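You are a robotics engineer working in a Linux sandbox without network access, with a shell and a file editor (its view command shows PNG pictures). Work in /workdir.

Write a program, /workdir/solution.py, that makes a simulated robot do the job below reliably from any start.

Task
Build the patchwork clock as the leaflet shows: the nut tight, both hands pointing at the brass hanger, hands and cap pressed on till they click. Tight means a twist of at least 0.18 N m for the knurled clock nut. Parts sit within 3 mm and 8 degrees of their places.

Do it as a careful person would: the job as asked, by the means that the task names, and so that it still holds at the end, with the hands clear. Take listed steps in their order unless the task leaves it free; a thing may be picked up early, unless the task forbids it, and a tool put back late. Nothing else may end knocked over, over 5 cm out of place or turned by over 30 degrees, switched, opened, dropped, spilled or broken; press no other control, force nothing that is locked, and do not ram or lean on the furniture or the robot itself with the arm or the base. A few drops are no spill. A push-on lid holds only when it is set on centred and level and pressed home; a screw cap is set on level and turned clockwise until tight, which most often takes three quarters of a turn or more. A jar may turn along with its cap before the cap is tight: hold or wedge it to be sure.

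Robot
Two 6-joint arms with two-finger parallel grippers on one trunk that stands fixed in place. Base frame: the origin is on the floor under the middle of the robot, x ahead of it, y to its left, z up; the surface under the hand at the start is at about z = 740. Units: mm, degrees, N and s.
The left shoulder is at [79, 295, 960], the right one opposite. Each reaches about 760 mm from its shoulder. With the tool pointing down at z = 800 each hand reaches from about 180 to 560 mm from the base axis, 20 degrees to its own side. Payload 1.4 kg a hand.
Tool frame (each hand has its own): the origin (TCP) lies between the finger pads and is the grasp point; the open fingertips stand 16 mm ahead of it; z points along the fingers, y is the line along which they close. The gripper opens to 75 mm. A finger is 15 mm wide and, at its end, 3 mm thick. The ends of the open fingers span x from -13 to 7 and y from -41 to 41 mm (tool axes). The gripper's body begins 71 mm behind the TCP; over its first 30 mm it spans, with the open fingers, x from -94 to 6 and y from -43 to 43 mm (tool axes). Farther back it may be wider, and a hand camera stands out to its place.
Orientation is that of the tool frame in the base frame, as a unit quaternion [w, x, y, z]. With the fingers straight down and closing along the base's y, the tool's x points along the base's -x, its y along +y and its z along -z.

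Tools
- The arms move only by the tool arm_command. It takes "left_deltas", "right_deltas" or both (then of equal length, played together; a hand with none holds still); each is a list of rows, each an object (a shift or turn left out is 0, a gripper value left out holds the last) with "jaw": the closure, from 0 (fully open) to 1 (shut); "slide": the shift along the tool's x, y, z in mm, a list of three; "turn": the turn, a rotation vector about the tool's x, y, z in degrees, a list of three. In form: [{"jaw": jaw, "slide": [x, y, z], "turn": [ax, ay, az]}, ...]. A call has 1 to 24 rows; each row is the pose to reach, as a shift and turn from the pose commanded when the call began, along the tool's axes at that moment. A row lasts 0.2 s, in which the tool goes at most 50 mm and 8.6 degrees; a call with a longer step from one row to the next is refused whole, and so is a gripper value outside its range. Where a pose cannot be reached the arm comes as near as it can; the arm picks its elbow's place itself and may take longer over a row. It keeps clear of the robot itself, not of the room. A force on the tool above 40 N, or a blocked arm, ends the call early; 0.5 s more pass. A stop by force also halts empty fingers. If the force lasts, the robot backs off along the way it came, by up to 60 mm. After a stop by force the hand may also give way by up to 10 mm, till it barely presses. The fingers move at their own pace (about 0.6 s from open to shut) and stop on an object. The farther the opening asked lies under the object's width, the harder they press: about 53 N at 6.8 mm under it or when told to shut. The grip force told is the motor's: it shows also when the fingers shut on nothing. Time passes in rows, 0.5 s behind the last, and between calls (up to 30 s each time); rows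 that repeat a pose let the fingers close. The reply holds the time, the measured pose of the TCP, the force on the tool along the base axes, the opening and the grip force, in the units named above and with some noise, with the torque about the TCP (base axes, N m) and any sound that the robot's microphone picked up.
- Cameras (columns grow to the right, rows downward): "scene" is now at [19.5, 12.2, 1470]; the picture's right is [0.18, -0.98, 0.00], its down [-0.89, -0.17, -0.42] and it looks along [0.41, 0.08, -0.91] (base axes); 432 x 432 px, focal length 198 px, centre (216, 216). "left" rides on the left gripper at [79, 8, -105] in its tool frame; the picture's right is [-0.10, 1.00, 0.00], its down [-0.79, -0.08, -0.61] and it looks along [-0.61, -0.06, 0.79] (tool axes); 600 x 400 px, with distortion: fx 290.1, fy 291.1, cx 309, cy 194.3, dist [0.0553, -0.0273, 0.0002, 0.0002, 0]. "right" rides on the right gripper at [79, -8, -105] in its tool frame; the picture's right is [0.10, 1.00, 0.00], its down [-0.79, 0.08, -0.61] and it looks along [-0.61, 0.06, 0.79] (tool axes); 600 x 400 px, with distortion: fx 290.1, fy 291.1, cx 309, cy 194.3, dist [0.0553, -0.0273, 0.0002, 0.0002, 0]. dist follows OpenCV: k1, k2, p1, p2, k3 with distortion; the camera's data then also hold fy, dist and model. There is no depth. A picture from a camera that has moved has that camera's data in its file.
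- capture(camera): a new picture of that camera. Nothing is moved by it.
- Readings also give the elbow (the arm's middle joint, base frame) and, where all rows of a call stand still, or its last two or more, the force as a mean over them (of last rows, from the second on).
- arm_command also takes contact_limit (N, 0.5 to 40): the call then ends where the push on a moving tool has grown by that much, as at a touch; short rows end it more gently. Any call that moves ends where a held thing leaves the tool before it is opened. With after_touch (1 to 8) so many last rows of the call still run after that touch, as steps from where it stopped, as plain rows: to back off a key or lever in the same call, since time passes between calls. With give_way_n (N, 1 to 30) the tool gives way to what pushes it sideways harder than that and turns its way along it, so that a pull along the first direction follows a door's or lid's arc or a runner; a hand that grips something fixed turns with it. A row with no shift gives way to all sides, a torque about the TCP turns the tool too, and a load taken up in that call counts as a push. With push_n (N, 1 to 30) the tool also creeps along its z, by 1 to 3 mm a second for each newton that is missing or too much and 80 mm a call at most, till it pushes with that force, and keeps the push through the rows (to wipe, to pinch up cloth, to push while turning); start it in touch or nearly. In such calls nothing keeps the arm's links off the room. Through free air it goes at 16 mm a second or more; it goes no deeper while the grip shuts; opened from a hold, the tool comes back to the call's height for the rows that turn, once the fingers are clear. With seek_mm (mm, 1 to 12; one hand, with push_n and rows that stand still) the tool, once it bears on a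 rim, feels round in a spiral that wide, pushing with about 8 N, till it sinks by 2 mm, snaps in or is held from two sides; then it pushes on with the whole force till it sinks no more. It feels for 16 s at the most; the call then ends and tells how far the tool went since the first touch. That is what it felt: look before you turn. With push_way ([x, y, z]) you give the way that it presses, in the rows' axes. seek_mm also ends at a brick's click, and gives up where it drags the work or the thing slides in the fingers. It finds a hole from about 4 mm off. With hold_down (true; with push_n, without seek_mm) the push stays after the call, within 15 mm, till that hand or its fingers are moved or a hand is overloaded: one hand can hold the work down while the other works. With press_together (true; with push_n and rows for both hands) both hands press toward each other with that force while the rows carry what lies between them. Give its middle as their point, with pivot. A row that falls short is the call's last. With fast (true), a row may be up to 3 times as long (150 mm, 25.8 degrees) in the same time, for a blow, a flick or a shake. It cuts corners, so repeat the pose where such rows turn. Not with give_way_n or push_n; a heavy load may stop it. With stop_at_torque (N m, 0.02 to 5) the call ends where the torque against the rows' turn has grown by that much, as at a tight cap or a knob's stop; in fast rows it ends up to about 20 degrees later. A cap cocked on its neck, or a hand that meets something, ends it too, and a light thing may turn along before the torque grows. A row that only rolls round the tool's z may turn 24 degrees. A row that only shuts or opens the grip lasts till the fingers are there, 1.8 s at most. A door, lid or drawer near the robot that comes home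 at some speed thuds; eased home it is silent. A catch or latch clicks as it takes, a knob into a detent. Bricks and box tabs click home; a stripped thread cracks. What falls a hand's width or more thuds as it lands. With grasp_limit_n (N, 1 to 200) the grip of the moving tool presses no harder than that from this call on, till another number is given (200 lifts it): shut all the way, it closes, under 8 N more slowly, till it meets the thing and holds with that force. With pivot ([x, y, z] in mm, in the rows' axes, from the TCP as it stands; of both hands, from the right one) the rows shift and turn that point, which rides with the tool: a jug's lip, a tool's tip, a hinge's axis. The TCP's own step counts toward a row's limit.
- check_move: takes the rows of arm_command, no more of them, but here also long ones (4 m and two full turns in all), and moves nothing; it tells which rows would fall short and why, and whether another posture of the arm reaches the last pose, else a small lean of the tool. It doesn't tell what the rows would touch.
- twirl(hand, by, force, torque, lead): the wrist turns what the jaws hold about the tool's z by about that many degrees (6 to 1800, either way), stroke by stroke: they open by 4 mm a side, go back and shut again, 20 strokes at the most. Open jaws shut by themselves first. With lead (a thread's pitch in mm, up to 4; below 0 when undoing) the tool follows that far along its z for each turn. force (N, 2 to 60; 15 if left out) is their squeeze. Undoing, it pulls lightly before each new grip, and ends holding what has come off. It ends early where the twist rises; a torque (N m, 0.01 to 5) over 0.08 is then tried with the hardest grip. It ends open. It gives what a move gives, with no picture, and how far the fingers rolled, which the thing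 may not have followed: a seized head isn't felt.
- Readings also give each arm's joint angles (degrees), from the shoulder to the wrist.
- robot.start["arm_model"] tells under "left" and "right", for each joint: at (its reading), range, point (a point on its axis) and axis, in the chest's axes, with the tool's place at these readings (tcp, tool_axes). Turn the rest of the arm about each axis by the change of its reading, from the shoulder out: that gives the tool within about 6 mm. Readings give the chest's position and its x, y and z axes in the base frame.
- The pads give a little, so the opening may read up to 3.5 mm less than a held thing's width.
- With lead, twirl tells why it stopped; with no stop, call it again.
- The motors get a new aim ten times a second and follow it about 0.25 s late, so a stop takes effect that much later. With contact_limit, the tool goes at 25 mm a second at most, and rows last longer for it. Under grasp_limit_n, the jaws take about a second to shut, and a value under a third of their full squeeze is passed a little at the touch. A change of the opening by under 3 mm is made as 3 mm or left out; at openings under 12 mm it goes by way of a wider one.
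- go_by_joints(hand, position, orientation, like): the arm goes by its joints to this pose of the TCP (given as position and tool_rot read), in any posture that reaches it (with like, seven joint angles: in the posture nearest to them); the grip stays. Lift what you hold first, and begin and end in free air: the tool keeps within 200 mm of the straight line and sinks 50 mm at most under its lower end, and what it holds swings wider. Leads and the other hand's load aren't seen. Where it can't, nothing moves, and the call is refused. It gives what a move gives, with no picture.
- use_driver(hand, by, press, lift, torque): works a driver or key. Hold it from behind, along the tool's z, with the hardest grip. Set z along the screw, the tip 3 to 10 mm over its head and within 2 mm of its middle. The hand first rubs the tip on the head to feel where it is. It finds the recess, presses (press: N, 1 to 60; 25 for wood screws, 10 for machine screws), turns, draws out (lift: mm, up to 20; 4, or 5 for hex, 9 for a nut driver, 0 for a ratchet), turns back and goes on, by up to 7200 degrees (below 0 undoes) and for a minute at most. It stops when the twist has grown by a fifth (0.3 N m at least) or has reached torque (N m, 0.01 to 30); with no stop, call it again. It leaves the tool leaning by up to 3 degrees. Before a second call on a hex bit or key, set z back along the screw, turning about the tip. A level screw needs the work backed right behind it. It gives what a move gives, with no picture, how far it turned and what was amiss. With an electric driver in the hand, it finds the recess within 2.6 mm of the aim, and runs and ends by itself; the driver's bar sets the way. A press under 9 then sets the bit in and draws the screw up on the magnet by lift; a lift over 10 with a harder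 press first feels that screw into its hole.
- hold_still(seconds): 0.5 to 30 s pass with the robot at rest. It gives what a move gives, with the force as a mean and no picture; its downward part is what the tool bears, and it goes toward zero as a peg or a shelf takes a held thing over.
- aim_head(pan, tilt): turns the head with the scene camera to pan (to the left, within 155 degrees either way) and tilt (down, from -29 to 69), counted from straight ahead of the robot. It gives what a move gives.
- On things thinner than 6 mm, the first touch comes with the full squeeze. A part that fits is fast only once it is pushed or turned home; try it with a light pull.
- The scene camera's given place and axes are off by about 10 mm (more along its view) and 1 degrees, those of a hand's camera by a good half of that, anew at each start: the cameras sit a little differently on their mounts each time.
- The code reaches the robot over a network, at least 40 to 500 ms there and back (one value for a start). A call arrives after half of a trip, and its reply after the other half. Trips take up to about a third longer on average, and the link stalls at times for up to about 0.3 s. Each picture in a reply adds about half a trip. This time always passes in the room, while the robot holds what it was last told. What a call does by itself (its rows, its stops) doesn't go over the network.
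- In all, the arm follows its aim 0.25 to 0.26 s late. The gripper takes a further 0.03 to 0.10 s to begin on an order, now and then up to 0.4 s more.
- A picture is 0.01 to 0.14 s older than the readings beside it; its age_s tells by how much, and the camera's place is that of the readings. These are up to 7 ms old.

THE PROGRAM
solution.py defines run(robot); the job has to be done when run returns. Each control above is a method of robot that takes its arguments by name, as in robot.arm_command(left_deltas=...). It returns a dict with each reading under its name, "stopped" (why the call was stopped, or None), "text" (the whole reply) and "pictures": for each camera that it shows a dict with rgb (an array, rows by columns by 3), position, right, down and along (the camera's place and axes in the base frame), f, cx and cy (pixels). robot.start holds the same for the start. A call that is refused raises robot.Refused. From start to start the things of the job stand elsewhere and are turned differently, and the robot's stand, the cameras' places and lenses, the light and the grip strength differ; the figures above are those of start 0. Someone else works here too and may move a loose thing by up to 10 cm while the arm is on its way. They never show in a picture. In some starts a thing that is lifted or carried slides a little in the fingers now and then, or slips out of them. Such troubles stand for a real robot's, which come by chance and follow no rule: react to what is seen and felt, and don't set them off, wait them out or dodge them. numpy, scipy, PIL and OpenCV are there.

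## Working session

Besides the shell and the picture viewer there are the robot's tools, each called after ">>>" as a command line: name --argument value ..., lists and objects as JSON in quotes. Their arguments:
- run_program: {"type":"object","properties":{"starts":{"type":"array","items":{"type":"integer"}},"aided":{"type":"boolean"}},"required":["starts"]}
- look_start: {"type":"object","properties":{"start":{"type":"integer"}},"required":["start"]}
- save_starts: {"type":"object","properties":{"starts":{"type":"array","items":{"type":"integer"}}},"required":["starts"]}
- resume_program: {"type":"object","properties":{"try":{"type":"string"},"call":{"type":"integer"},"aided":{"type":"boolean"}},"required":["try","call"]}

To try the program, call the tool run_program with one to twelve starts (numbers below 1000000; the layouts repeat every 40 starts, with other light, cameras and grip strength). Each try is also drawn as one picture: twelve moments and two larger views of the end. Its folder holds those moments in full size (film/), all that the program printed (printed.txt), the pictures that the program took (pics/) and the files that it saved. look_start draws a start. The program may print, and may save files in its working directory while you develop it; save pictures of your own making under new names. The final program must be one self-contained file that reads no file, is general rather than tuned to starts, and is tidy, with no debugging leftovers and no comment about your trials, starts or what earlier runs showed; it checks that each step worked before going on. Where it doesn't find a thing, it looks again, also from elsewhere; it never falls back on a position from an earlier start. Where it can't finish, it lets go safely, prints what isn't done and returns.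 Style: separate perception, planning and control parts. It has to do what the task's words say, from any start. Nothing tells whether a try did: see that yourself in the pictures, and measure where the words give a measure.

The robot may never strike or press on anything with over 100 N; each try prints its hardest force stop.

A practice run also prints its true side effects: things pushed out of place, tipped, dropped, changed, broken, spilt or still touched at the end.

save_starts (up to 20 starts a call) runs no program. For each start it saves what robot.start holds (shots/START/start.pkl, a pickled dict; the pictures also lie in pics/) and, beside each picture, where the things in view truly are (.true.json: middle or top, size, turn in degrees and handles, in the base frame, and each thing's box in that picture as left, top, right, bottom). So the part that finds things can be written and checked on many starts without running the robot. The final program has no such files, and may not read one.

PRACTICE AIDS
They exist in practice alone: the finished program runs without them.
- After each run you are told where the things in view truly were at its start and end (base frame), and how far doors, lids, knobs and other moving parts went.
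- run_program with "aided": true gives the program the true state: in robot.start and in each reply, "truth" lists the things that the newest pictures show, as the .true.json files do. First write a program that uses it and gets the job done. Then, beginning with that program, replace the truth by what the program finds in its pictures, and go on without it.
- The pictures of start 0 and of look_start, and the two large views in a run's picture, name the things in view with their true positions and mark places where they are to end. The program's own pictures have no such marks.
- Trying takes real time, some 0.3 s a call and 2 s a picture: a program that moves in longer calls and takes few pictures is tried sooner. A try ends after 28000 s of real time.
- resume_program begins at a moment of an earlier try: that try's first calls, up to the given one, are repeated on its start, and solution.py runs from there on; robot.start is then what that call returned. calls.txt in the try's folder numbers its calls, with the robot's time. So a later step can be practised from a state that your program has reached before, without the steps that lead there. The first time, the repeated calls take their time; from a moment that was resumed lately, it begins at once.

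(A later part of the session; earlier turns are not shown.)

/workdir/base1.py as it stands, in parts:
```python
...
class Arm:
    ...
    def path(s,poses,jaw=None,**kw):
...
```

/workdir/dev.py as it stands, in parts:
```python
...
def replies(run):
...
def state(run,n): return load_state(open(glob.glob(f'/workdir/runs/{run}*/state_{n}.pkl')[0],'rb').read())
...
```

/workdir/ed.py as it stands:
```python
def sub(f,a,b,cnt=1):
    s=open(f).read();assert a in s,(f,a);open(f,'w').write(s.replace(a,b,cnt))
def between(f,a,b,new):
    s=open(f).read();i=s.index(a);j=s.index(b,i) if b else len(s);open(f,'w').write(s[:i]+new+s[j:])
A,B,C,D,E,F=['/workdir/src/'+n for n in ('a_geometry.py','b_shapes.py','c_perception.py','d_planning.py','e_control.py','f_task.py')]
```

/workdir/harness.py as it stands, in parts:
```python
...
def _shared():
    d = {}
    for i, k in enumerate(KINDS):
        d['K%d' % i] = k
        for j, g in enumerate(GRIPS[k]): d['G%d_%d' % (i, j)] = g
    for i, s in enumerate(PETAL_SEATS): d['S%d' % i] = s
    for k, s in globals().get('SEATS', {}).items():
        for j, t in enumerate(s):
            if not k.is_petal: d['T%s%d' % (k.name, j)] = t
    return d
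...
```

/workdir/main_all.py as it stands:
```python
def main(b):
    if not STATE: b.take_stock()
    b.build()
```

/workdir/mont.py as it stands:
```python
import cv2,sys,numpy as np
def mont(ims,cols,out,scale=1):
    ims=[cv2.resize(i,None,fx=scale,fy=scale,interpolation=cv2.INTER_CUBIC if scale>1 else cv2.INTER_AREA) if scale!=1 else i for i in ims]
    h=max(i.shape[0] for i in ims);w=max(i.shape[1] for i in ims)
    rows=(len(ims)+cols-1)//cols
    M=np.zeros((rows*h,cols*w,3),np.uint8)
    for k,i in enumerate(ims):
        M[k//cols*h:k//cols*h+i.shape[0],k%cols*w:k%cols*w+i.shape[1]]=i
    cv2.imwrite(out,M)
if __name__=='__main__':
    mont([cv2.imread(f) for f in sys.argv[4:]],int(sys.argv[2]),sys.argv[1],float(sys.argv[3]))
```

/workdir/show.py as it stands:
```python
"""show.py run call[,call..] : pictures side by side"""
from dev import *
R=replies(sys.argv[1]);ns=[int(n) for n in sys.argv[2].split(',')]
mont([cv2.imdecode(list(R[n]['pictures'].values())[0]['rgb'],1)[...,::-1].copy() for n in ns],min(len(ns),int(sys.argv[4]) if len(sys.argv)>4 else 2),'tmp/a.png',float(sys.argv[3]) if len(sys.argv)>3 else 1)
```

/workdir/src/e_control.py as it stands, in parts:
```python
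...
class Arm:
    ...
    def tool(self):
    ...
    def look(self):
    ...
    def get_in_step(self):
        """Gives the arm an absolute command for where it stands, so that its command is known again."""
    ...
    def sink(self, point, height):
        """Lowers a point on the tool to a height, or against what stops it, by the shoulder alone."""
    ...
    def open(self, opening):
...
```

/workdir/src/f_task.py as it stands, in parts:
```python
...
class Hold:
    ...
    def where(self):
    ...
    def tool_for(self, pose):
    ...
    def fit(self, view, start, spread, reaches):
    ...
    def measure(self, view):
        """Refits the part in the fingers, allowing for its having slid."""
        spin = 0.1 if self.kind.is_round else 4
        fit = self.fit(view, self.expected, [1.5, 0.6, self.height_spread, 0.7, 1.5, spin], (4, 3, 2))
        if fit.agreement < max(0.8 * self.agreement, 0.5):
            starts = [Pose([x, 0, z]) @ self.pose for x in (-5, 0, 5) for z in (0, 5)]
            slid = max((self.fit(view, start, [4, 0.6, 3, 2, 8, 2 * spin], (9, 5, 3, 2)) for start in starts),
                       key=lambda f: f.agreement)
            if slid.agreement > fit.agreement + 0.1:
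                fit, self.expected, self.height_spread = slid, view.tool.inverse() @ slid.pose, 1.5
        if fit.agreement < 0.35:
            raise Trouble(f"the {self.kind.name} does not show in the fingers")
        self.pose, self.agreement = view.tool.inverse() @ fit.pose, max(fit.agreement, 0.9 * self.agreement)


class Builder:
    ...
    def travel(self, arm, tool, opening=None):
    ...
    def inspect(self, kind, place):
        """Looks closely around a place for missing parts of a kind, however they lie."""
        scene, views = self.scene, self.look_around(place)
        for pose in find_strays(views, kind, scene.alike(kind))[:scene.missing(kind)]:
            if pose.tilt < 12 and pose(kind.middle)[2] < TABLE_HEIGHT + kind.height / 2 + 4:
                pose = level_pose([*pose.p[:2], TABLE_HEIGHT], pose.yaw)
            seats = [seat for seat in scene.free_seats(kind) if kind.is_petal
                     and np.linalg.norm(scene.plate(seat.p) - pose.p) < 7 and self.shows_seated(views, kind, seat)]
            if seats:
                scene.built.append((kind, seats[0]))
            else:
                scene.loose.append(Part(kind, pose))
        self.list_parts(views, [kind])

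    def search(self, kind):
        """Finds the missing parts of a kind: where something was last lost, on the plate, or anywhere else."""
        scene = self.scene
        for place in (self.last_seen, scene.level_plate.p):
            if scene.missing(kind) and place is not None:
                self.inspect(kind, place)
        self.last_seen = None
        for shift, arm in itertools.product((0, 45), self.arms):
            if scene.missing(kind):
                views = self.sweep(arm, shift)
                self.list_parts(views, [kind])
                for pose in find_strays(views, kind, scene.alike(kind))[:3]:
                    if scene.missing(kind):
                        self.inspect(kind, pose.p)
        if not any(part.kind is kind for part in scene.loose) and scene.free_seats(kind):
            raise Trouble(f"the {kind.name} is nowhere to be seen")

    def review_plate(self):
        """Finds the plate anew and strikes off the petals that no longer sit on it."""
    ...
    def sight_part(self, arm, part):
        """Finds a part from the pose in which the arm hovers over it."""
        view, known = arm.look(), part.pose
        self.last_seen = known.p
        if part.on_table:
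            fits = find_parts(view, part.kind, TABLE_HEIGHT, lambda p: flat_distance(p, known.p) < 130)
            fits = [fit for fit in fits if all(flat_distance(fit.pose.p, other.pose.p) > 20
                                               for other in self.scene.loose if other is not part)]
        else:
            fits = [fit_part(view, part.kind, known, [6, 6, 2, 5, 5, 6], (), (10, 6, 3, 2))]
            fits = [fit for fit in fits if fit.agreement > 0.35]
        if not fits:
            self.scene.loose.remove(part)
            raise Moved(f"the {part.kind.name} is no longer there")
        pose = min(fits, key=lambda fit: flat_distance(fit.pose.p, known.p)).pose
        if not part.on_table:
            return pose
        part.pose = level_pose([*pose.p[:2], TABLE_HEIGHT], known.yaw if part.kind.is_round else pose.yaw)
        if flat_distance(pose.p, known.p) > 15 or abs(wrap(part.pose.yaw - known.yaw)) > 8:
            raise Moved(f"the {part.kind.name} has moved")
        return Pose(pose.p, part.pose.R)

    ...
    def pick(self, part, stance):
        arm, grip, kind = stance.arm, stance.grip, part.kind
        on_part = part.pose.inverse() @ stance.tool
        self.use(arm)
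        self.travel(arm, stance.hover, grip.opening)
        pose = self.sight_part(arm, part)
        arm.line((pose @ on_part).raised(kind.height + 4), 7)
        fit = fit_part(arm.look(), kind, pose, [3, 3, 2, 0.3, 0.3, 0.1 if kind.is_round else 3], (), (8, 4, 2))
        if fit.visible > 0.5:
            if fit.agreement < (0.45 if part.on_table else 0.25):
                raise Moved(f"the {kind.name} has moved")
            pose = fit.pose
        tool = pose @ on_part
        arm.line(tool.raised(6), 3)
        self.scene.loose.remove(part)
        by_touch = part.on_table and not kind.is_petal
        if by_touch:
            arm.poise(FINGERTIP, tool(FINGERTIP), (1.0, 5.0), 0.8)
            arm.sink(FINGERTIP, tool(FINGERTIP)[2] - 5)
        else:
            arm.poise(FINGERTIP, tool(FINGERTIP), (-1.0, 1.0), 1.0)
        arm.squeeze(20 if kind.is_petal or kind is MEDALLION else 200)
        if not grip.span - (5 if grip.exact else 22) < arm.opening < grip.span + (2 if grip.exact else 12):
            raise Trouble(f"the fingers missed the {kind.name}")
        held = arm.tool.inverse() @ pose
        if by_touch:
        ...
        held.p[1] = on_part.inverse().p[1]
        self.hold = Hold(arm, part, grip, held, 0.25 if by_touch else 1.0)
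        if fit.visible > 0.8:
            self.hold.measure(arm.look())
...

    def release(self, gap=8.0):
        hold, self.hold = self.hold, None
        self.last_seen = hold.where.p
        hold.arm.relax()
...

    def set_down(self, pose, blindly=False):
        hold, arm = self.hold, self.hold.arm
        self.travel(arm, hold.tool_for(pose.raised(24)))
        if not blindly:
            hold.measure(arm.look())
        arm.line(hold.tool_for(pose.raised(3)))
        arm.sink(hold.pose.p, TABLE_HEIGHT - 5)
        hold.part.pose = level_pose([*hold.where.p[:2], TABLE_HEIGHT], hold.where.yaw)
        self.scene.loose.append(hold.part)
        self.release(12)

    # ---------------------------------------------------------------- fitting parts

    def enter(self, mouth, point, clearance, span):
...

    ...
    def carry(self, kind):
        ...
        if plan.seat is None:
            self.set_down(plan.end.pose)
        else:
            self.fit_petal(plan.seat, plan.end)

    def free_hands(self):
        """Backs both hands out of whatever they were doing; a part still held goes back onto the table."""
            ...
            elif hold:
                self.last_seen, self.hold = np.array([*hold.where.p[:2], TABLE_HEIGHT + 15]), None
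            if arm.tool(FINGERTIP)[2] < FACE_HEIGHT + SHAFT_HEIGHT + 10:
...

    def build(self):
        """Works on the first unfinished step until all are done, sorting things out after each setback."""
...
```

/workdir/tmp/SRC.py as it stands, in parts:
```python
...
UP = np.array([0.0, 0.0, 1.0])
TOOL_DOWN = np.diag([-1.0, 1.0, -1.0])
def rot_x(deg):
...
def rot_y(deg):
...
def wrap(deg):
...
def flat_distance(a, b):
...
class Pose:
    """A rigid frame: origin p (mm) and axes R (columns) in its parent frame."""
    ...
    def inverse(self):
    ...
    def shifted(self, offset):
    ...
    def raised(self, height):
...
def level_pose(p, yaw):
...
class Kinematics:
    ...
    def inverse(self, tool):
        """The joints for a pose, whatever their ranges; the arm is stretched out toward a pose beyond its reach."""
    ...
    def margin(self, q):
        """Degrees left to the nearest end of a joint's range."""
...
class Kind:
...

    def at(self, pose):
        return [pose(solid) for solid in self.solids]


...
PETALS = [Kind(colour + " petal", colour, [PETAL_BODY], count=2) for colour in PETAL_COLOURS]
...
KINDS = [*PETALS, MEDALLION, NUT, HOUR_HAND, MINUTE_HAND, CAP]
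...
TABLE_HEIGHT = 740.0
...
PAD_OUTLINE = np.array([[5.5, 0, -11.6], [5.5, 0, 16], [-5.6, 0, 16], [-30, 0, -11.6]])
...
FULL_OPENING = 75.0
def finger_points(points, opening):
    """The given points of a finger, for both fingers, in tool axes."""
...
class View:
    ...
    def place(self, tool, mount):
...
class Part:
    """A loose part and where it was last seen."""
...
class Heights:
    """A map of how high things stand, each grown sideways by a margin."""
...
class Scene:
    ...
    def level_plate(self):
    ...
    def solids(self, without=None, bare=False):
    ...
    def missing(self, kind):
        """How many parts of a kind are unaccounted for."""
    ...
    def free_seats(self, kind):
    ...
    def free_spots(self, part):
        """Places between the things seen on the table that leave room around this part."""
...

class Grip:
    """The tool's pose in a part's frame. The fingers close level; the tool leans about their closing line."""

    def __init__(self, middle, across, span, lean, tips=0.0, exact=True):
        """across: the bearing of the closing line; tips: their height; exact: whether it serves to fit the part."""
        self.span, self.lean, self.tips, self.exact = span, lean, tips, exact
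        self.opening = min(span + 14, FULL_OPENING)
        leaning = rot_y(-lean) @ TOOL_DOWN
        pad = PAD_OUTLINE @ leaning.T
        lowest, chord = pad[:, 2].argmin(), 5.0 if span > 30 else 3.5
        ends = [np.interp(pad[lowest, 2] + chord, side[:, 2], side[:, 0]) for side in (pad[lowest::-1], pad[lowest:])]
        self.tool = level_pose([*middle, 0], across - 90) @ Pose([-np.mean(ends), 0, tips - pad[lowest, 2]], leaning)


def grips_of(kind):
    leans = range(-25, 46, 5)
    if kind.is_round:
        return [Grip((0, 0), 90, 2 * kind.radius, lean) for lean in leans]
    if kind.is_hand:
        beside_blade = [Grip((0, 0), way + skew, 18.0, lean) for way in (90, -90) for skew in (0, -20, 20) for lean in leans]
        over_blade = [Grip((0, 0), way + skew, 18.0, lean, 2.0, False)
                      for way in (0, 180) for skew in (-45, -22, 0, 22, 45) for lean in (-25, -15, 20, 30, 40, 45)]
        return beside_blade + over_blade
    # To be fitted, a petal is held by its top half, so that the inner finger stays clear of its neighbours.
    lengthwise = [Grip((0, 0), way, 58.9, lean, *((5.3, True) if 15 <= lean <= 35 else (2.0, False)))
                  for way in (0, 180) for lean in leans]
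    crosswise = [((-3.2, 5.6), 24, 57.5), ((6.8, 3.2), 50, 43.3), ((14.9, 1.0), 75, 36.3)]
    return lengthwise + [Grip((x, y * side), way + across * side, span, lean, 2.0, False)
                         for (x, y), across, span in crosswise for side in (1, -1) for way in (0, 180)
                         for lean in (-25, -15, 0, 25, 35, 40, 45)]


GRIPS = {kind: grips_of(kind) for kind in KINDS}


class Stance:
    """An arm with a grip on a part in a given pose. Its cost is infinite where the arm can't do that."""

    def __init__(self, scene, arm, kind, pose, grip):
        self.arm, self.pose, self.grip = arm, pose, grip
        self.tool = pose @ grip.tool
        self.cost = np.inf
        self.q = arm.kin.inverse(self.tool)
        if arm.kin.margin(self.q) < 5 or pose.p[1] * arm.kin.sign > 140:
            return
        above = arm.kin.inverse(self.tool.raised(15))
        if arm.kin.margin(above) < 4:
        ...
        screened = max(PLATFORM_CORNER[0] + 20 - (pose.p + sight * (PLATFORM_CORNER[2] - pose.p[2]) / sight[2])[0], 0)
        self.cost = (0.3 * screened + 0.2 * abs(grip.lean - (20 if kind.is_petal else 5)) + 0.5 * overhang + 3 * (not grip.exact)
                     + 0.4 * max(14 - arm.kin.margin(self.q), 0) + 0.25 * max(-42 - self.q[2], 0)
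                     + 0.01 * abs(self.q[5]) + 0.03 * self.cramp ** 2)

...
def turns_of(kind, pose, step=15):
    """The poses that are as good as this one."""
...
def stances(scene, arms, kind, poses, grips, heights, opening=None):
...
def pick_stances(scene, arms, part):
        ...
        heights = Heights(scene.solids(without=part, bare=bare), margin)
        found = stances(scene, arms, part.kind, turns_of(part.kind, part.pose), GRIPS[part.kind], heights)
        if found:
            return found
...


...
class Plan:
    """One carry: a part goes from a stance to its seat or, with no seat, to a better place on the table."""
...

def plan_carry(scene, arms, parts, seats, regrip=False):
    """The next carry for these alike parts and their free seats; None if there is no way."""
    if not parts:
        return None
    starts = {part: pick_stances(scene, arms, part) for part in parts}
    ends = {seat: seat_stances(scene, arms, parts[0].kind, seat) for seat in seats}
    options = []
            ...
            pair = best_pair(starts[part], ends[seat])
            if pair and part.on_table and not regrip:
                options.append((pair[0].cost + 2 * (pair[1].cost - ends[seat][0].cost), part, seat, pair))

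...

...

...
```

>>> resume_program --try "024_start7" --call 200 --aided true

```text
start 7: the program ran to its end; ended at 559 s after 52 calls; force stops 0; side effects: none; picture: runs/027_start7/film.png
truly, at the start (base frame, mm): clock back plate middle [395.0, 75.0, 777.0], turned -90.0 degrees; red fabric petal middle [364.0, 242.0, 746.0], turned 121.0 degrees; yellow fabric petal middle [265.0, 241.0, 746.0], turned 11.0 degrees; green fabric petal middle [308.0, -185.0, 746.0], turned -2.0 degrees; blue fabric petal middle [214.0, 539.0, 746.0], turned -158.0 degrees; purple fabric petal middle [196.0, 109.0, 746.0], turned 51.0 degrees; pink fabric petal middle [557.0, -175.0, 746.0], turned 39.0 degrees; red fabric petal middle [211.0, 321.0, 746.0], turned -95.0 degrees; yellow fabric petal middle [456.0, -434.0, 746.0], turned -57.0 degrees; green fabric petal middle [435.0, 480.0, 746.0], turned 29.0 degrees; blue fabric petal middle [291.0, -73.0, 746.0], turned -45.0 degrees; purple fabric petal middle [575.0, -289.0, 746.0], turned 53.0 degrees; pink fabric petal middle [255.0, 430.0, 746.0], turned -141.0 degrees; centre medallion middle [413.0, 385.0, 744.0], turned -135.0 degrees; knurled clock nut middle [319.0, 345.0, 744.0], turned -4.0 degrees; short hour hand middle [230.0, -236.0, 743.0], turned -57.0 degrees
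truly, at the end (base frame, mm): clock back plate middle [394.0, 78.0, 777.0], turned -89.0 degrees; red fabric petal middle [326.0, 76.0, 770.0], turned 89.0 degrees; yellow fabric petal middle [279.0, 50.0, 753.0], turned -62.0 degrees; green fabric petal middle [308.0, -185.0, 746.0], turned -2.0 degrees; blue fabric petal middle [214.0, 539.0, 746.0], turned -158.0 degrees; purple fabric petal middle [196.0, 109.0, 746.0], turned 51.0 degrees; pink fabric petal middle [557.0, -175.0, 746.0], turned 39.0 degrees; red fabric petal middle [432.0, 79.0, 770.0], turned -89.0 degrees; yellow fabric petal middle [332.0, 103.0, 770.0], turned 61.0 degrees; blue fabric petal middle [291.0, -73.0, 746.0], turned -45.0 degrees; purple fabric petal middle [575.0, -289.0, 746.0], turned 53.0 degrees; pink fabric petal middle [255.0, 430.0, 746.0], turned -141.0 degrees; centre medallion middle [413.0, 385.0, 744.0], turned -135.0 degrees; knurled clock nut middle [319.0, 345.0, 744.0], turned -4.0 degrees; short hour hand middle [230.0, -236.0, 743.0], turned -57.0 degrees; long minute hand middle [311.0, -327.0, 743.0], turned 115.0 degrees
the yellow petal is out of reach; trying again
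the yellow petal is out of reach; trying again
the yellow petal is out of reach; trying again
the yellow petal is out of reach; trying again
the yellow petal is out of reach; trying again
the yellow petal is out of reach; trying again
Traceback (most recent call last):
  File "solution.py", line 1975, in run
    main(B)
    ~~~~^^^
  File "solution.py", line 1985, in main
    b.build()
    ~~~~~~~^^
  File "solution.py", line 1837, in build
    self.carry(kind)
    ~~~~~~~~~~^^^^^^
  File "solution.py", line 1910, in w
    try: r = f(*a, **k)
             ~^^^^^^^^^
  File "solution.py", line 1800, in carry
    plan = self.plan(kind, self.scene.free_seats(kind))
  File "solution.py", line 1786, in plan
    raise Trouble(f"the {kind.name} is out of reach")
<run_path>.Trouble: the yellow petal is out of reach

calls 252 clock 558.2 cpu 11
```

```bash
cd /workdir; W=150 ./lg 027 "PLAN|TROUBLE|STRAY|SEATED|REVIEW|Trace|Error" | head -90
```

```text
[205 436s] REVIEW_PLATE
[211 450s] SEATED True
[211 450s] SEATED False
[211 450s] SEATED True
[211 450s] SEATED True
[217 467s] STRAYS yellow petal [([277.77, 53.34, 756.38], 97, -62]
[217 467s] PLAN None 0.1s
[217 467s] TROUBLE in carry the yellow petal is out of reach
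[217 467s] REVIEW_PLATE
[224 486s] SEATED True
[224 486s] SEATED False
[224 486s] SEATED True
[224 486s] SEATED True
[224 486s] PLAN None 0.1s
[224 486s] TROUBLE in carry the yellow petal is out of reach
[224 486s] REVIEW_PLATE
[231 504s] SEATED True
[231 504s] SEATED True
[231 504s] SEATED True
[231 504s] PLAN None 0.1s
[231 504s] TROUBLE in carry the yellow petal is out of reach
[231 504s] REVIEW_PLATE
[238 522s] SEATED True
[238 522s] SEATED False
[238 522s] SEATED True
[238 522s] SEATED True
[238 522s] PLAN None 0.1s
[238 522s] TROUBLE in carry the yellow petal is out of reach
[238 522s] REVIEW_PLATE
[245 540s] SEATED True
[245 540s] SEATED True
[245 540s] SEATED True
[245 540s] PLAN None 0.1s
[245 540s] TROUBLE in carry the yellow petal is out of reach
[245 540s] REVIEW_PLATE
[252 558s] SEATED True
[252 558s] SEATED True
[252 558s] SEATED True
[252 558s] PLAN None 0.1s
[252 558s] TROUBLE in carry the yellow petal is out of reach
[252 558s] Traceback (most recent call last:
```

```bash
cd /workdir && ls runs | tail -3 && python show.py 027 213,215,217 0.8 3; python - <<'E'
from dev import *
R=replies('027')
print([(n,r['name']) for n,r in R.items() if 210<n<219])
print([t for t in R[217]['truth'] if 'yellow' in t['name']])
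E
```

```text
025_start7
026_start7
027_start7
[(211, 'capture'), (212, 'arm_command'), (213, 'capture'), (214, 'arm_command'), (215, 'capture'), (216, 'arm_command'), (217, 'capture'), (218, 'arm_command')]
[{'name': 'yellow fabric petal', 'centre': [279.0, 50.0, 753.0], 'size': [37.0, 59.0, 12.0], 'yaw': -62.0, 'tilt': 90, 'foot_top_z': [728.0, 779.0]}, {'name': 'yellow fabric petal', 'centre': [332.0, 103.0, 770.0], 'size': [37.0, 59.0, 12.0], 'yaw': 61.0, 'tilt': 0, 'foot_top_z': [764.0, 776.0]}]
```

View /workdir/tmp/a.png

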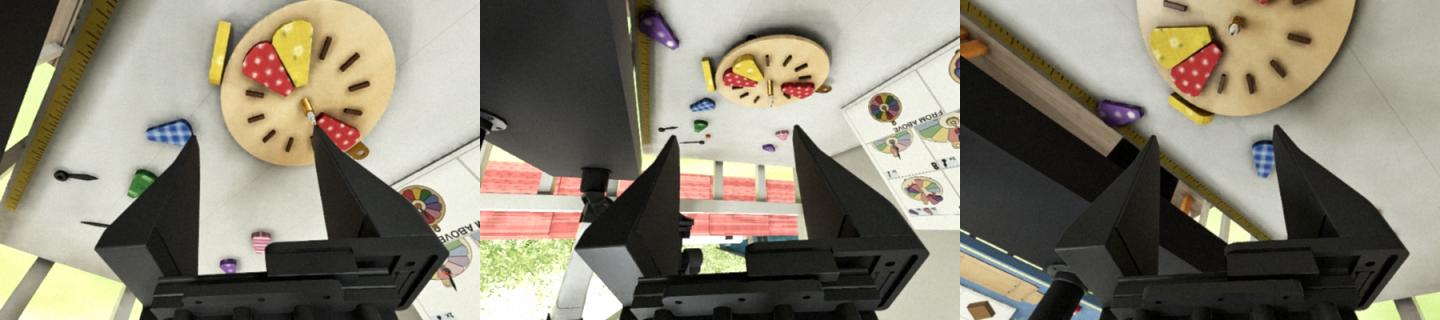

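```bash
cd /workdir && cat > tmp/e3.py <<'E'
import sys; sys.path.insert(0,'/workdir')
from ed import *
between(D,'class Grip:','class Stance:','''class Grip:
    """The tool's pose in a part's frame; the tool leans about the closing line, which lies in the part's plane.

    line: the middle, the bearing and the length of that line; tips: their height over the part's underside;
    exact: whether the grip serves to fit the part.
    """

    def __init__(self, line, lean, tips=0.0, exact=True):
        middle, across, self.span = line
        self.lean, self.tips, self.exact = lean, tips, exact
        self.opening = min(self.span + 14, FULL_OPENING)
        leaning = rot_y(-lean) @ TOOL_DOWN
        self.tool = level_pose([*middle, 0], across - 90) @ Pose(self.offset(leaning), leaning)

    def offset(self, leaning):
        pad = PAD_OUTLINE @ leaning.T
        lowest, chord = pad[:, 2].argmin(), 5.0 if self.span > 30 else 3.5
        ends = [np.interp(pad[lowest, 2] + chord, side[:, 2], side[:, 0]) for side in (pad[lowest::-1], pad[lowest:])]
        return [-np.mean(ends), 0, self.tips - pad[lowest, 2]]


class Pinch(Grip):
    """A grip from any side, with the ends of the pads at a height in the part, for a part that lies anyhow."""

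    def offset(self, leaning):
        return UP * self.tips - leaning @ [-0.5, 0, 11.5]


def closing_lines(kind):
    """The lines along which the fingers can close on a part: those that serve to fit it, and the others."""
    if kind.is_round:
        return [((0, 0), 90, 2 * kind.radius)], []
    if kind.is_hand:
        return ([((0, 0), way + skew, 18.0) for way in (90, -90) for skew in (0, -20, 20)],
                [((0, 0), way + skew, 18.0) for way in (0, 180) for skew in (-45, -22, 0, 22, 45)])
    crosswise = [((-3.2, 5.6), 24, 57.5), ((6.8, 3.2), 50, 43.3), ((14.9, 1.0), 75, 36.3)]
    return ([((0, 0), way, 58.9) for way in (0, 180)],
            [((x, y * side), way + across * side, span)
             for (x, y), across, span in crosswise for side in (1, -1) for way in (0, 180)])


def grips_of(kind):
    """To be fitted, a petal is held by its top half, so that the inner finger stays clear of its neighbours."""
    best, others = closing_lines(kind)
    grips = [Grip(line, lean, 2.0, False) for line in others for lean in (-25, -15, 0, 25, 35, 40, 45)]
    for line, lean in itertools.product(best, range(-25, 46, 5)):
        if kind.is_petal:
            grips.append(Grip(line, lean, *((5.3, True) if 15 <= lean <= 35 else (2.0, False))))
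        else:
            grips.append(Grip(line, lean))
    return grips


GRIPS = {kind: grips_of(kind) for kind in KINDS}
PINCHES = {kind: [Pinch(line, lean, kind.height / 2, False) for line in sum(closing_lines(kind), [])
                  for lean in range(-180, 180, 10)] for kind in KINDS}


''')
sub(D,'''        self.q = arm.kin.inverse(self.tool)
        if arm.kin.margin(self.q) < 5 or pose.p[1] * arm.kin.sign > 140:
            return
''','''        lean, slope = -np.degrees(np.arcsin(np.clip(self.tool.R[2, :2], -1, 1)))
        if self.tool.R[2, 2] > -0.6 or abs(slope) > 40 or pose.p[1] * arm.kin.sign > 140:
            return
        self.q = arm.kin.inverse(self.tool)
        if arm.kin.margin(self.q) < 5:
            return
''')
sub(D,'''        self.cost = (0.3 * screened + 0.2 * abs(grip.lean - (20 if kind.is_petal else 5)) + 0.5 * overhang + 3 * (not grip.exact)
                     + 0.4''','''        self.cost = (0.3 * screened + 0.2 * abs(lean - (20 if kind.is_petal else 5)) + 0.3 * abs(slope) + 0.5 * overhang
                     + 3 * (not grip.exact) + 0.4''')
sub(D,'''        found = stances(scene, arms, part.kind, turns_of(part.kind, part.pose), GRIPS[part.kind], heights)
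''','''        grips = (GRIPS if part.on_table else PINCHES)[part.kind]
        found = stances(scene, arms, part.kind, turns_of(part.kind, part.pose), grips, heights)
''')
sub(D,'''def plan_carry(''','''def plan_righting(scene, part, starts):
    """Where to set down a part that lies anyhow, turned as near to upright as the hand can lean."""
    kind, heights = part.kind, Heights(scene.solids(without=part), 8)
    options = [(start.cost + 0.25 * abs(lean) + 0.4 * tilt + 0.6 * max(tilt - 35, 0), index, lean)
               for index, start in enumerate(starts) for lean in range(-35, 41, 5)
               for tilt in [abs(wrap(start.grip.lean - lean))]]
    spots = scene.free_spots(part)
    for cost, index, lean in sorted(options)[:40]:
        start = starts[index]
        arm, grip = start.arm, start.grip
        turned = Pose(R=rot_y(-lean) @ TOOL_DOWN @ grip.tool.R.T)
        pads = (turned @ grip.tool)(np.vstack(finger_points(PAD_OUTLINE, grip.span)))
        turned = turned.raised(-np.vstack([pads, *kind.at(turned)])[:, 2].min())
        spots.sort(key=lambda s: abs(flat_distance(s[0], arm.kin.base) - 330) + 0.3 * flat_distance(s[0], part.pose.p)
                   - 3 * min(s[1], 45))
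        poses = [level_pose(spot, yaw) @ turned for spot, _ in spots[:12] for yaw in range(0, 360, 30)]
        downs = stances(scene, [arm], kind, poses, [grip], heights)
        if downs:
            return Plan(part, start, downs[0], None, cost)
    return None


def plan_carry(''')
sub(D,'''    ends = {seat: seat_stances''','''    for part in parts:
        plan = None if part.on_table else plan_righting(scene, part, starts[part])
        if plan:
            return plan
    parts = [part for part in parts if part.on_table]
    if not parts:
        return None
    ends = {seat: seat_stances''')
sub(D,"if pair and part.on_table and not regrip:","if pair:")
sub(D,"seats, regrip=False)","seats)")
sub(D,'''    if not parts:
        return None
    starts =''','''    starts =''')
sub(B,'''    def at(self, pose):
''','''    def overturned(self, pose):
        """The pose with the same outline and the other side up."""
        return pose @ Pose(UP * (10.5 if self.is_petal else self.height), rot_x(180))

    def at(self, pose):
''')
# task
sub(F,'''            if pose.tilt < 12 and pose(kind.middle)[2] < TABLE_HEIGHT + kind.height / 2 + 4:
''','''            if pose.R[:, 2] @ (UP if self.last_seen is None else self.last_seen.R[:, 2]) < 0:
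                pose = kind.overturned(pose)
            if pose.tilt < 20 and pose(kind.middle)[2] < TABLE_HEIGHT + kind.height / 2 + 3.5:
''')
sub(F,'''        for place in (self.last_seen, scene.level_plate.p):
            if scene.missing(kind) and place is not None:
                self.inspect(kind, place)
''','''        for place in (self.last_seen, scene.level_plate):
            if scene.missing(kind) and place is not None:
                self.inspect(kind, np.array([*place.p[:2], TABLE_HEIGHT + 15]))
''')
sub(F,"self.last_seen = known.p","self.last_seen = known")
sub(F,"self.last_seen = hold.where.p","self.last_seen = hold.where")
sub(F,"self.last_seen, self.hold = np.array([*hold.where.p[:2], TABLE_HEIGHT + 15]), None","self.last_seen, self.hold = hold.where, None")
sub(F,'''        arm.line((pose @ on_part).raised(kind.height + 4), 7)
''','''        tool = pose @ on_part
        away = UP - tool.R[:, 1] * tool.R[2, 1]
        rise = np.vstack(kind.at(pose))[:, 2].max() + 6 - tool(PAD_OUTLINE)[:, 2].min()
        arm.line(tool.shifted(away * max(rise, kind.height + 4)), 7)
''')
sub(F,"arm.line(tool.raised(6), 3)","arm.line(tool.shifted(6 * away), 3)")
sub(F,"        if fit.visible > 0.8:","        if fit.visible > 0.8 and part.on_table:")
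between(F,'    def set_down(','    # ---------------------------------------------------------------- fitting','''    def set_down(self, pose, blindly=False):
        """Puts the held part on the table. Unless it was seen to sit well in the fingers, it must be found anew."""
        hold, arm = self.hold, self.hold.arm
        self.travel(arm, hold.tool_for(pose.raised(24)))
        if not blindly:
            hold.measure(arm.look())
        arm.line(hold.tool_for(pose.raised(5 if blindly else 3)))
        arm.sink(hold.pose.p, pose.p[2] - 5)
        if not blindly:
            self.scene.loose.append(Part(hold.kind, level_pose([*hold.where.p[:2], TABLE_HEIGHT], hold.where.yaw)))
        self.release(12)

''')
sub(F,"            self.set_down(plan.end.pose)\n","            self.set_down(plan.end.pose, blindly=not plan.part.on_table)\n")
E
python tmp/e3.py && sed -i "s/        for j, g in enumerate(GRIPS\[k\]): d\['G%d_%d' % (i, j)\] = g/&\n        for j, g in enumerate(PINCHES[k]): d['P%d_%d' % (i, j)] = g/" harness.py && cat > main2.py <<'E'
def main(b):
    b.scene.blocked=[]; b.last_seen=None
    b.build()
E
cat > tmp/t.py <<'E'
import sys; sys.path.insert(0,'/workdir')
from dev import *
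b=state('027',217); k=PETALS[1]
t=time.time();p=plan_carry(b.scene,b.arms,[p for p in b.scene.loose if p.kind is k],b.scene.free_seats(k))
print(time.time()-t,p.start.arm.side,p.start.grip.lean,p.start.grip.span,p.start.tool.R[2],p.end.pose.p,p.end.pose.tilt,p.end.tool.R[2],p.start.cost,p.end.cost)
E
python tmp/t.py; ./build.py main2.py runs/027_start7/state_217.pkl
```

```text
0.19787216186523438 left -80 57.5 [-0.29 -0.09 -0.95] [330.   260.   752.22] 45.00000000000001 [ 0.57 -0.   -0.82] 7.005574756593834 14.047720202818063
```

```bash
cd /workdir && cat > main2.py <<'E'
def main(b):
    b.last_seen=b.haven=None; b.scene.blocked=[]
    b.hold.grip=GRIPS[b.hold.kind][0]
    a=b.hold.arm; a.get_in_step(); a.open(75); a.opening=0
    b.free_hands(); b.review_plate()
    b.build()
E
./build.py main2.py runs/024_start7/state_200.pkl
```

```text
(no output)
```

>>> resume_program --try "024_start7" --call 200 --aided true

```text
start 7: the program ran to its end; ended at 1016 s after 255 calls; force stops 0; side effects: none; picture: runs/028_start7/film.png
truly, at the start (base frame, mm): clock back plate middle [395.0, 75.0, 777.0], turned -90.0 degrees; red fabric petal middle [364.0, 242.0, 746.0], turned 121.0 degrees; yellow fabric petal middle [265.0, 241.0, 746.0], turned 11.0 degrees; green fabric petal middle [308.0, -185.0, 746.0], turned -2.0 degrees; blue fabric petal middle [214.0, 539.0, 746.0], turned -158.0 degrees; purple fabric petal middle [196.0, 109.0, 746.0], turned 51.0 degrees; pink fabric petal middle [557.0, -175.0, 746.0], turned 39.0 degrees; red fabric petal middle [211.0, 321.0, 746.0], turned -95.0 degrees; yellow fabric petal middle [456.0, -434.0, 746.0], turned -57.0 degrees; green fabric petal middle [435.0, 480.0, 746.0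], turned 29.0 degrees; blue fabric petal middle [291.0, -73.0, 746.0], turned -45.0 degrees; purple fabric petal middle [575.0, -289.0, 746.0], turned 53.0 degrees; pink fabric petal middle [255.0, 430.0, 746.0], turned -141.0 degrees; centre medallion middle [413.0, 385.0, 744.0], turned -135.0 degrees; knurled clock nut middle [319.0, 345.0, 744.0], turned -4.0 degrees; short hour hand middle [230.0, -236.0, 743.0], turned -57.0 degrees
truly, at the end (base frame, mm): clock back plate middle [395.0, 86.0, 777.0], turned -87.0 degrees; red fabric petal middle [327.0, 82.0, 770.0], turned 93.0 degrees; yellow fabric petal middle [378.0, 291.0, 753.0], turned -179.0 degrees; green fabric petal middle [308.0, -185.0, 746.0], turned -2.0 degrees; blue fabric petal middle [214.0, 539.0, 746.0], turned -158.0 degrees; purple fabric petal middle [193.0, 108.0, 746.0], turned 48.0 degrees; pink fabric petal middle [557.0, -175.0, 746.0], turned 39.0 degrees; red fabric petal middle [433.0, 88.0, 770.0], turned -86.0 degrees; yellow fabric petal middle [332.0, 109.0, 770.0], turned 63.0 degrees; blue fabric petal middle [291.0, -73.0, 746.0], turned -45.0 degrees; purple fabric petal middle [575.0, -289.0, 746.0], turned 53.0 degrees; pink fabric petal middle [255.0, 430.0, 746.0], turned -141.0 degrees; centre medallion middle [413.0, 385.0, 744.0], turned -135.0 degrees; knurled clock nut middle [319.0, 345.0, 744.0], turned -4.0 degrees; short hour hand middle [230.0, -236.0, 743.0], turned -57.0 degrees; long minute hand middle [311.0, -327.0, 743.0], turned 115.0 degrees
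the yellow petal does not seem to sit on its rib; trying again
the fingers missed the yellow petal; trying again
the yellow petal is out of reach; trying again
the yellow petal is out of reach; trying again
the yellow petal is out of reach; trying again
the yellow petal is out of reach; trying again
Traceback (most recent call last):
  File "solution.py", line 2040, in run
    main(B)
    ~~~~^^^
  File "solution.py", line 2051, in main
    b.build()
    ~~~~~~~^^
  File "solution.py", line 1901, in build
    self.carry(kind)
    ~~~~~~~~~~^^^^^^
  File "solution.py", line 1975, in w
    try: r = f(*a, **k)
             ~^^^^^^^^^
  File "solution.py", line 1864, in carry
    plan = self.plan(kind, self.scene.free_seats(kind))
  File "solution.py", line 1850, in plan
    raise Trouble(f"the {kind.name} is out of reach")
<run_path>.Trouble: the yellow petal is out of reach

calls 455 clock 1015.3 cpu 21
```

```bash
cd /workdir; W=150 ./lg 028 "PLAN|TROUBLE|STRAY|SEATED|REVIEW|Trace|Error" | head -90
```

```text
[205 437s] REVIEW_PLATE
[211 451s] SEATED True
[211 451s] SEATED False
[211 451s] SEATED True
[211 451s] SEATED True
[217 468s] STRAYS yellow petal [([240.61, 106.22, 744.98], 13, 164, ([237.1 , 177.99, 811.86], 49, -119]
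[217 468s] PLAN (yellow petal, left, lean, 0, exact, False, cramp 0, from, [240.61, 106.22, 744.98], to, [410., 300., 740.], RELAY, q, [-32., 30., 36.
[242 527s] STRAYS yellow petal [([412.67, 297.62, 739.35], 2, 146]
[242 527s] PLAN (yellow petal, left, lean, 20, exact, True, cramp 0, from, [412.67, 297.62, 740. ], to, [431.99, 57.2 , 763.5 ], seat, q, [ -3., 30., 
[272 585s] SEATED False
[272 585s] TROUBLE in fit_petal the yellow petal does not seem to sit on its rib
[275 592s] REVIEW_PLATE
[282 610s] SEATED True
[282 610s] SEATED True
[282 610s] SEATED True
[282 610s] SEATED False
[282 610s] SEATED False
[282 610s] SEATED False
[291 633s] STRAYS yellow petal [([432.91, 58.55, 773.39], 22, -25]
[291 633s] PLAN (yellow petal, right, lean, 0, exact, False, cramp 0, from, [432.91, 58.55, 773.39], to, [ 410., -100., 740.], RELAY, q, [ 41., 54., -
[314 691s] TROUBLE in pick the fingers missed the yellow petal
[317 697s] REVIEW_PLATE
[326 724s] SEATED True
[326 724s] SEATED False
[326 724s] SEATED True
[326 724s] SEATED True
[334 746s] STRAYS yellow petal [([435.92, 54.2 , 769.28], 17, -30]
[334 746s] PLAN (yellow petal, left, lean, 0, exact, False, cramp 0, from, [435.92, 54.2 , 769.28], to, [410., 300., 740.], RELAY, q, [-30., 50., -12.
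[371 835s] STRAYS yellow petal [([383.99, 302.27, 751.81], 91, 1]
[371 835s] PLAN None 0.1s
[371 835s] TROUBLE in carry the yellow petal is out of reach
[371 835s] REVIEW_PLATE
[378 854s] SEATED True
[378 854s] SEATED False
[378 854s] SEATED False
[378 854s] SEATED False
[378 854s] SEATED True
[385 872s] STRAYS red petal [([444.04, 102.38, 768.71], 0, -3, ([445.55, 101.39, 767. ], 2, -2]
[385 872s] PLAN (red petal, left, lean, 0, exact, False, cramp 0, from, [444.04, 102.38, 768.71], to, [250., 0., 740.], RELAY, q, [-30., 52., -15., 54
[411 926s] STRAYS red petal [([249.28, 1.93, 743.19], 6, 9]
[411 926s] PLAN (red petal, left, lean, 20, exact, True, cramp 9, from, [249.28, 1.93, 740. ], to, [439.35, 96.14, 763.5 ], seat, q, [-56., 28., 34., 
[438 974s] SEATED True
[438 974s] PLAN None 0.2s
[438 974s] TROUBLE in carry the yellow petal is out of reach
[441 980s] REVIEW_PLATE
[448 997s] SEATED True
[448 997s] SEATED True
[448 997s] SEATED False
[448 997s] SEATED True
[448 997s] PLAN None 0.2s
[448 997s] TROUBLE in carry the yellow petal is out of reach
[448 997s] REVIEW_PLATE
[455 1015s] SEATED True
[455 1015s] SEATED True
[455 1015s] SEATED False
[455 1015s] SEATED True
[455 1015s] PLAN None 0.1s
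[455 1015s] TROUBLE in carry the yellow petal is out of reach
[455 1015s] Traceback (most recent call last:
```

```bash
cd /workdir && W=175 ./lg 028 "on seat|STROKE|drag|sink|hold|squeeze|line miss|RELEASE|sight|poised" 243 272; python - <<'E'
from dev import *
R=replies('028')
print([n for n,r in R.items() if r['name']=='capture' and 243<n<375])
E
```

```text
[245 535s] sight [ 0.02 0.31 -0.24 0. 0. 1.28]
[246 538s] line miss [-0.79 0.5 -0.59 0.05 0.02 0.02] F [0.11 1.31 3.1 ]
[248 540s] line miss [-0.79 0.04 -0.08 -0. 0.21 0.08] F [0.34 1.01 2.5 ]
[254 552s] poised in 6 [0.06 0.39] gap -1.0
[255 554s] squeeze 58.1
[256 554s] hold [ 0.4 0.02 -1.74] rv[ 0.62 -0.51 0.05] ag 0.97 w 58.1
[261 568s] hold [0.03 0.96 3.81] rv[-2.13 -0.72 1.14] ag 0.99 w 57.8
[261 568s] on seat [ 5.19 0.66 20.68] rv[ 2.97 -0.15 -1. ] TRUE [ 5.4 0.9 20. ] -179 tilt 176
[262 571s] line miss [ 1.74 0.28 1.67 -0.11 -0.24 0.1 ] F [ 0.46 -0.72 2.28]
[263 573s] sink left 4.81 [ 2.86 -0.47 6.21] rv[0.02 0.23 0.1 ]
[264 573s] hold [-0.07 1.75 4.16] rv[-2.28 -0.65 0.42] ag 0.89 w 57.8
[264 573s] on seat [ 2.91 -3.62 6.01] rv[0.14 0.02 0.47] TRUE [ 2.9 -2.7 6. ] -179 tilt 179
[264 573s] STROKE from [ 0.72 -4.57 0.61] to [-0.21 1.99] handy [0.58 0.82]
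[265 576s] drag pull 1.2 moved [ 0.72 0.02 0. 0.88 -0.12 0.01]
[266 576s] hold [-2.13 9.12 6.61] rv[-7.43 -1.49 2.38] ag 0.80 w 57.8
[266 576s] on seat [ 2.38 -6.86 2.8 ] rv[ 4.87 1.53 -0.9 ] TRUE [1. 0.8 6. ] -178 tilt 179
[267 578s] sink left 5.84 [ 3.81 -8.46 2.91] rv[ 4.58 1.21 -1.01]
[267 578s] RELEASE
[245, 247, 256, 261, 264, 266, 272, 278, 280, 282, 285, 288, 291, 296, 298, 322, 324, 326, 329, 332, 334, 336, 338, 366, 368, 371, 374]
```

```bash
cd /workdir && python show.py 028 247,261,266,298,366,371 0.8 3; W=150 ./lg 028 "fit |hold|squeeze|line miss|sight|poised|step|sink|TEXT" 292 365 | cut -c1-130 | head -70
```

```text
[296 650s] fit yellow petal ag 0.95 n 109 vis 1.00 [-1.32 0.64 -4.3 ] [-18.97 -2.13 0.04]
[296 650s] sight [ -0.48 2.63 -3.67 -18.06 6.19 0.42]
[297 654s] line miss [ 7.89 3.27 8.92 5.27 -5.31 0.01] F [-0.88 -1.29 2.13]
[298 654s] fit yellow petal ag 0.97 n 125 vis 1.00 [-0.45 -3.66 0.2 ] [-0.03 0.03 -0.23]
[299 658s] line miss [ 0.26 -3.32 -0.45 2.4 -2.54 0.21] F [-3.83 -4.21 1.15]
[300 659s] TEXT arm_command None right hand out of reach, approached as far as the arm can: row 3 (row 3: the arm cant take that p
[300 659s] step J2+ want 0.63 got 0.27 (bias -0.08 lag 1.09 others 3.06
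[301 661s] step J2+ want 1.85 got 0.93 (bias -0.02 lag 1.15 others 2.50
[302 663s] step J2- want -0.31 got -2.66 (bias 0.04 lag 1.09 others 4.61
[303 665s] step J1+ want 0.73 got 0.33 (bias 0.19 lag 0.41 J4- want -0.92 got -0.61 (bias -0.42 lag 0.74 others 1.68
[304 667s] step J2+ want 0.44 got -0.21 (bias 0.10 lag 1.15 others 0.32
[305 670s] step J2+ want 0.60 got 0.12 (bias 0.16 lag 1.21 others 1.17
[306 672s] step J2+ want 1.04 got -0.05 (bias 0.22 lag 1.27 others 0.65
[307 674s] step J2+ want 0.83 got 0.32 (bias 0.28 lag 1.33 others 0.56
[308 676s] step J2+ want 0.78 got 0.01 (bias 0.34 lag 1.39 others 1.41
[309 678s] step J2+ want 1.40 got 2.14 (bias 0.28 lag 1.33 others 2.88
[310 680s] step J2+ want 0.70 got -0.39 (bias 0.34 lag 1.39 others 0.47
[311 682s] step J2+ want 0.86 got -0.50 (bias 0.40 lag 1.45 others 0.92
[312 683s] step J2+ want 1.34 got -0.33 (bias 0.46 lag 1.51 others 1.42
[313 685s] step J2+ want 0.95 got -0.81 (bias 0.52 lag 1.57 others 1.57
[313 685s] poised in 14 [ 7.75 29.75] gap 16.1
[314 691s] squeeze 0.7
[326 724s] fit plate ag 0.86 n 213 vis 0.79
[326 724s] fit plate ag 0.21 n 37 vis 0.68
[326 724s] fit plate ag 0.89 n 341 vis 0.69
[326 724s] fit plate ag 0.88 n 203 vis 0.74
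[326 724s] fit plate ag 0.11 n 21 vis 0.74
[326 724s] fit plate ag 0.85 n 212 vis 0.79
[326 724s] fit red petal ag 0.78 n 38 vis 1.00 [ 0.17 -0.02 0.63] [-0.66 -1. -1.31]
[326 724s] fit plate ag 0.85 n 212 vis 0.79
[326 724s] fit red petal ag 0.53 n 16 vis 1.00 [1.29 1.17 4.26] [-3.59 8.95 -1.67]
[326 724s] fit plate ag 0.88 n 340 vis 0.69
[326 724s] fit red petal ag 0.89 n 58 vis 1.00 [ 0.32 -0.67 -0.03] [-2.77 1.99 -0.76]
[326 724s] fit plate ag 0.85 n 212 vis 0.79
[326 724s] fit yellow petal ag 1.00 n 35 vis 0.69 [ 0.15 -0.23 0.27] [-0.71 0.73 -1.32]
[336 751s] fit yellow petal ag 0.84 n 81 vis 1.00 [ 5.88 -7.67 -8.77] [-2.14 13.77 -2.97]
[336 751s] sight [ 0.26 -11.66 -5.86 4.61 11.52 -7. ]
[337 755s] line miss [ 1.57 0.89 1.57 -0.65 -1.14 0.32] F [-10.32 6.24 -0.18]
[338 755s] fit yellow petal ag 0.54 n 59 vis 1.00 [-5.74 -3.76 -0.49] [ 0.14 0.29 -0.87]
[339 758s] line miss [ 1.67 1.55 -3.11 -0.1 -0. 0.48] F [ 4.8 -1.76 -0.39]
[340 760s] step J2+ want 0.35 got 0.08 (bias -0.02 lag 1.22 others 0.19
[341 762s] step J2+ want 0.32 got -0.01 (bias 0.04 lag 1.28 others 0.05
[342 764s] step J2+ want 0.33 got 0.02 (bias 0.10 lag 1.34 others 0.08
[343 766s] step J2+ want 0.35 got 0.04 (bias 0.16 lag 1.40 others 0.02
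[344 768s] step J2+ want 0.32 got 0.16 (bias 0.19 lag 1.43 others 0.27
[345 771s] step J2+ want 0.31 got 0.06 (bias 0.24 lag 1.48 others 0.65
[346 773s] step J2+ want 0.60 got 0.41 (bias 0.28 lag 1.52 others 0.50
[347 775s] step J2+ want 0.46 got 0.37 (bias 0.30 lag 1.54 others 0.27
[348 777s] step J2+ want 0.25 got 0.02 (bias 0.34 lag 1.58 others 0.08
[349 779s] step J2+ want 0.24 got 0.04 (bias 0.38 lag 1.62 others 0.06
[350 781s] step J2+ want 0.23 got 0.04 (bias 0.42 lag 1.65 others 0.14
[351 783s] step J2+ want 0.27 got 0.34 (bias 0.40 lag 1.64 others 0.47
[352 786s] step J2+ want 0.19 got 0.20 (bias 0.40 lag 1.63 others 0.30
[353 788s] step J2+ want 0.16 got 0.07 (bias 0.42 lag 1.65 others 0.11
[353 788s] poised in 14 [3.21 2.09] gap 0.6
[354 794s] squeeze 62.6
[359 809s] line miss [-0.29 0.22 10.31 0.07 0.28 0.01] F [ 0.78 -1.59 10.58]
[360 812s] sink left 19.93 [162.24 -31.5 -8.06] rv[ 0.96 -0.08 -25.81]
```

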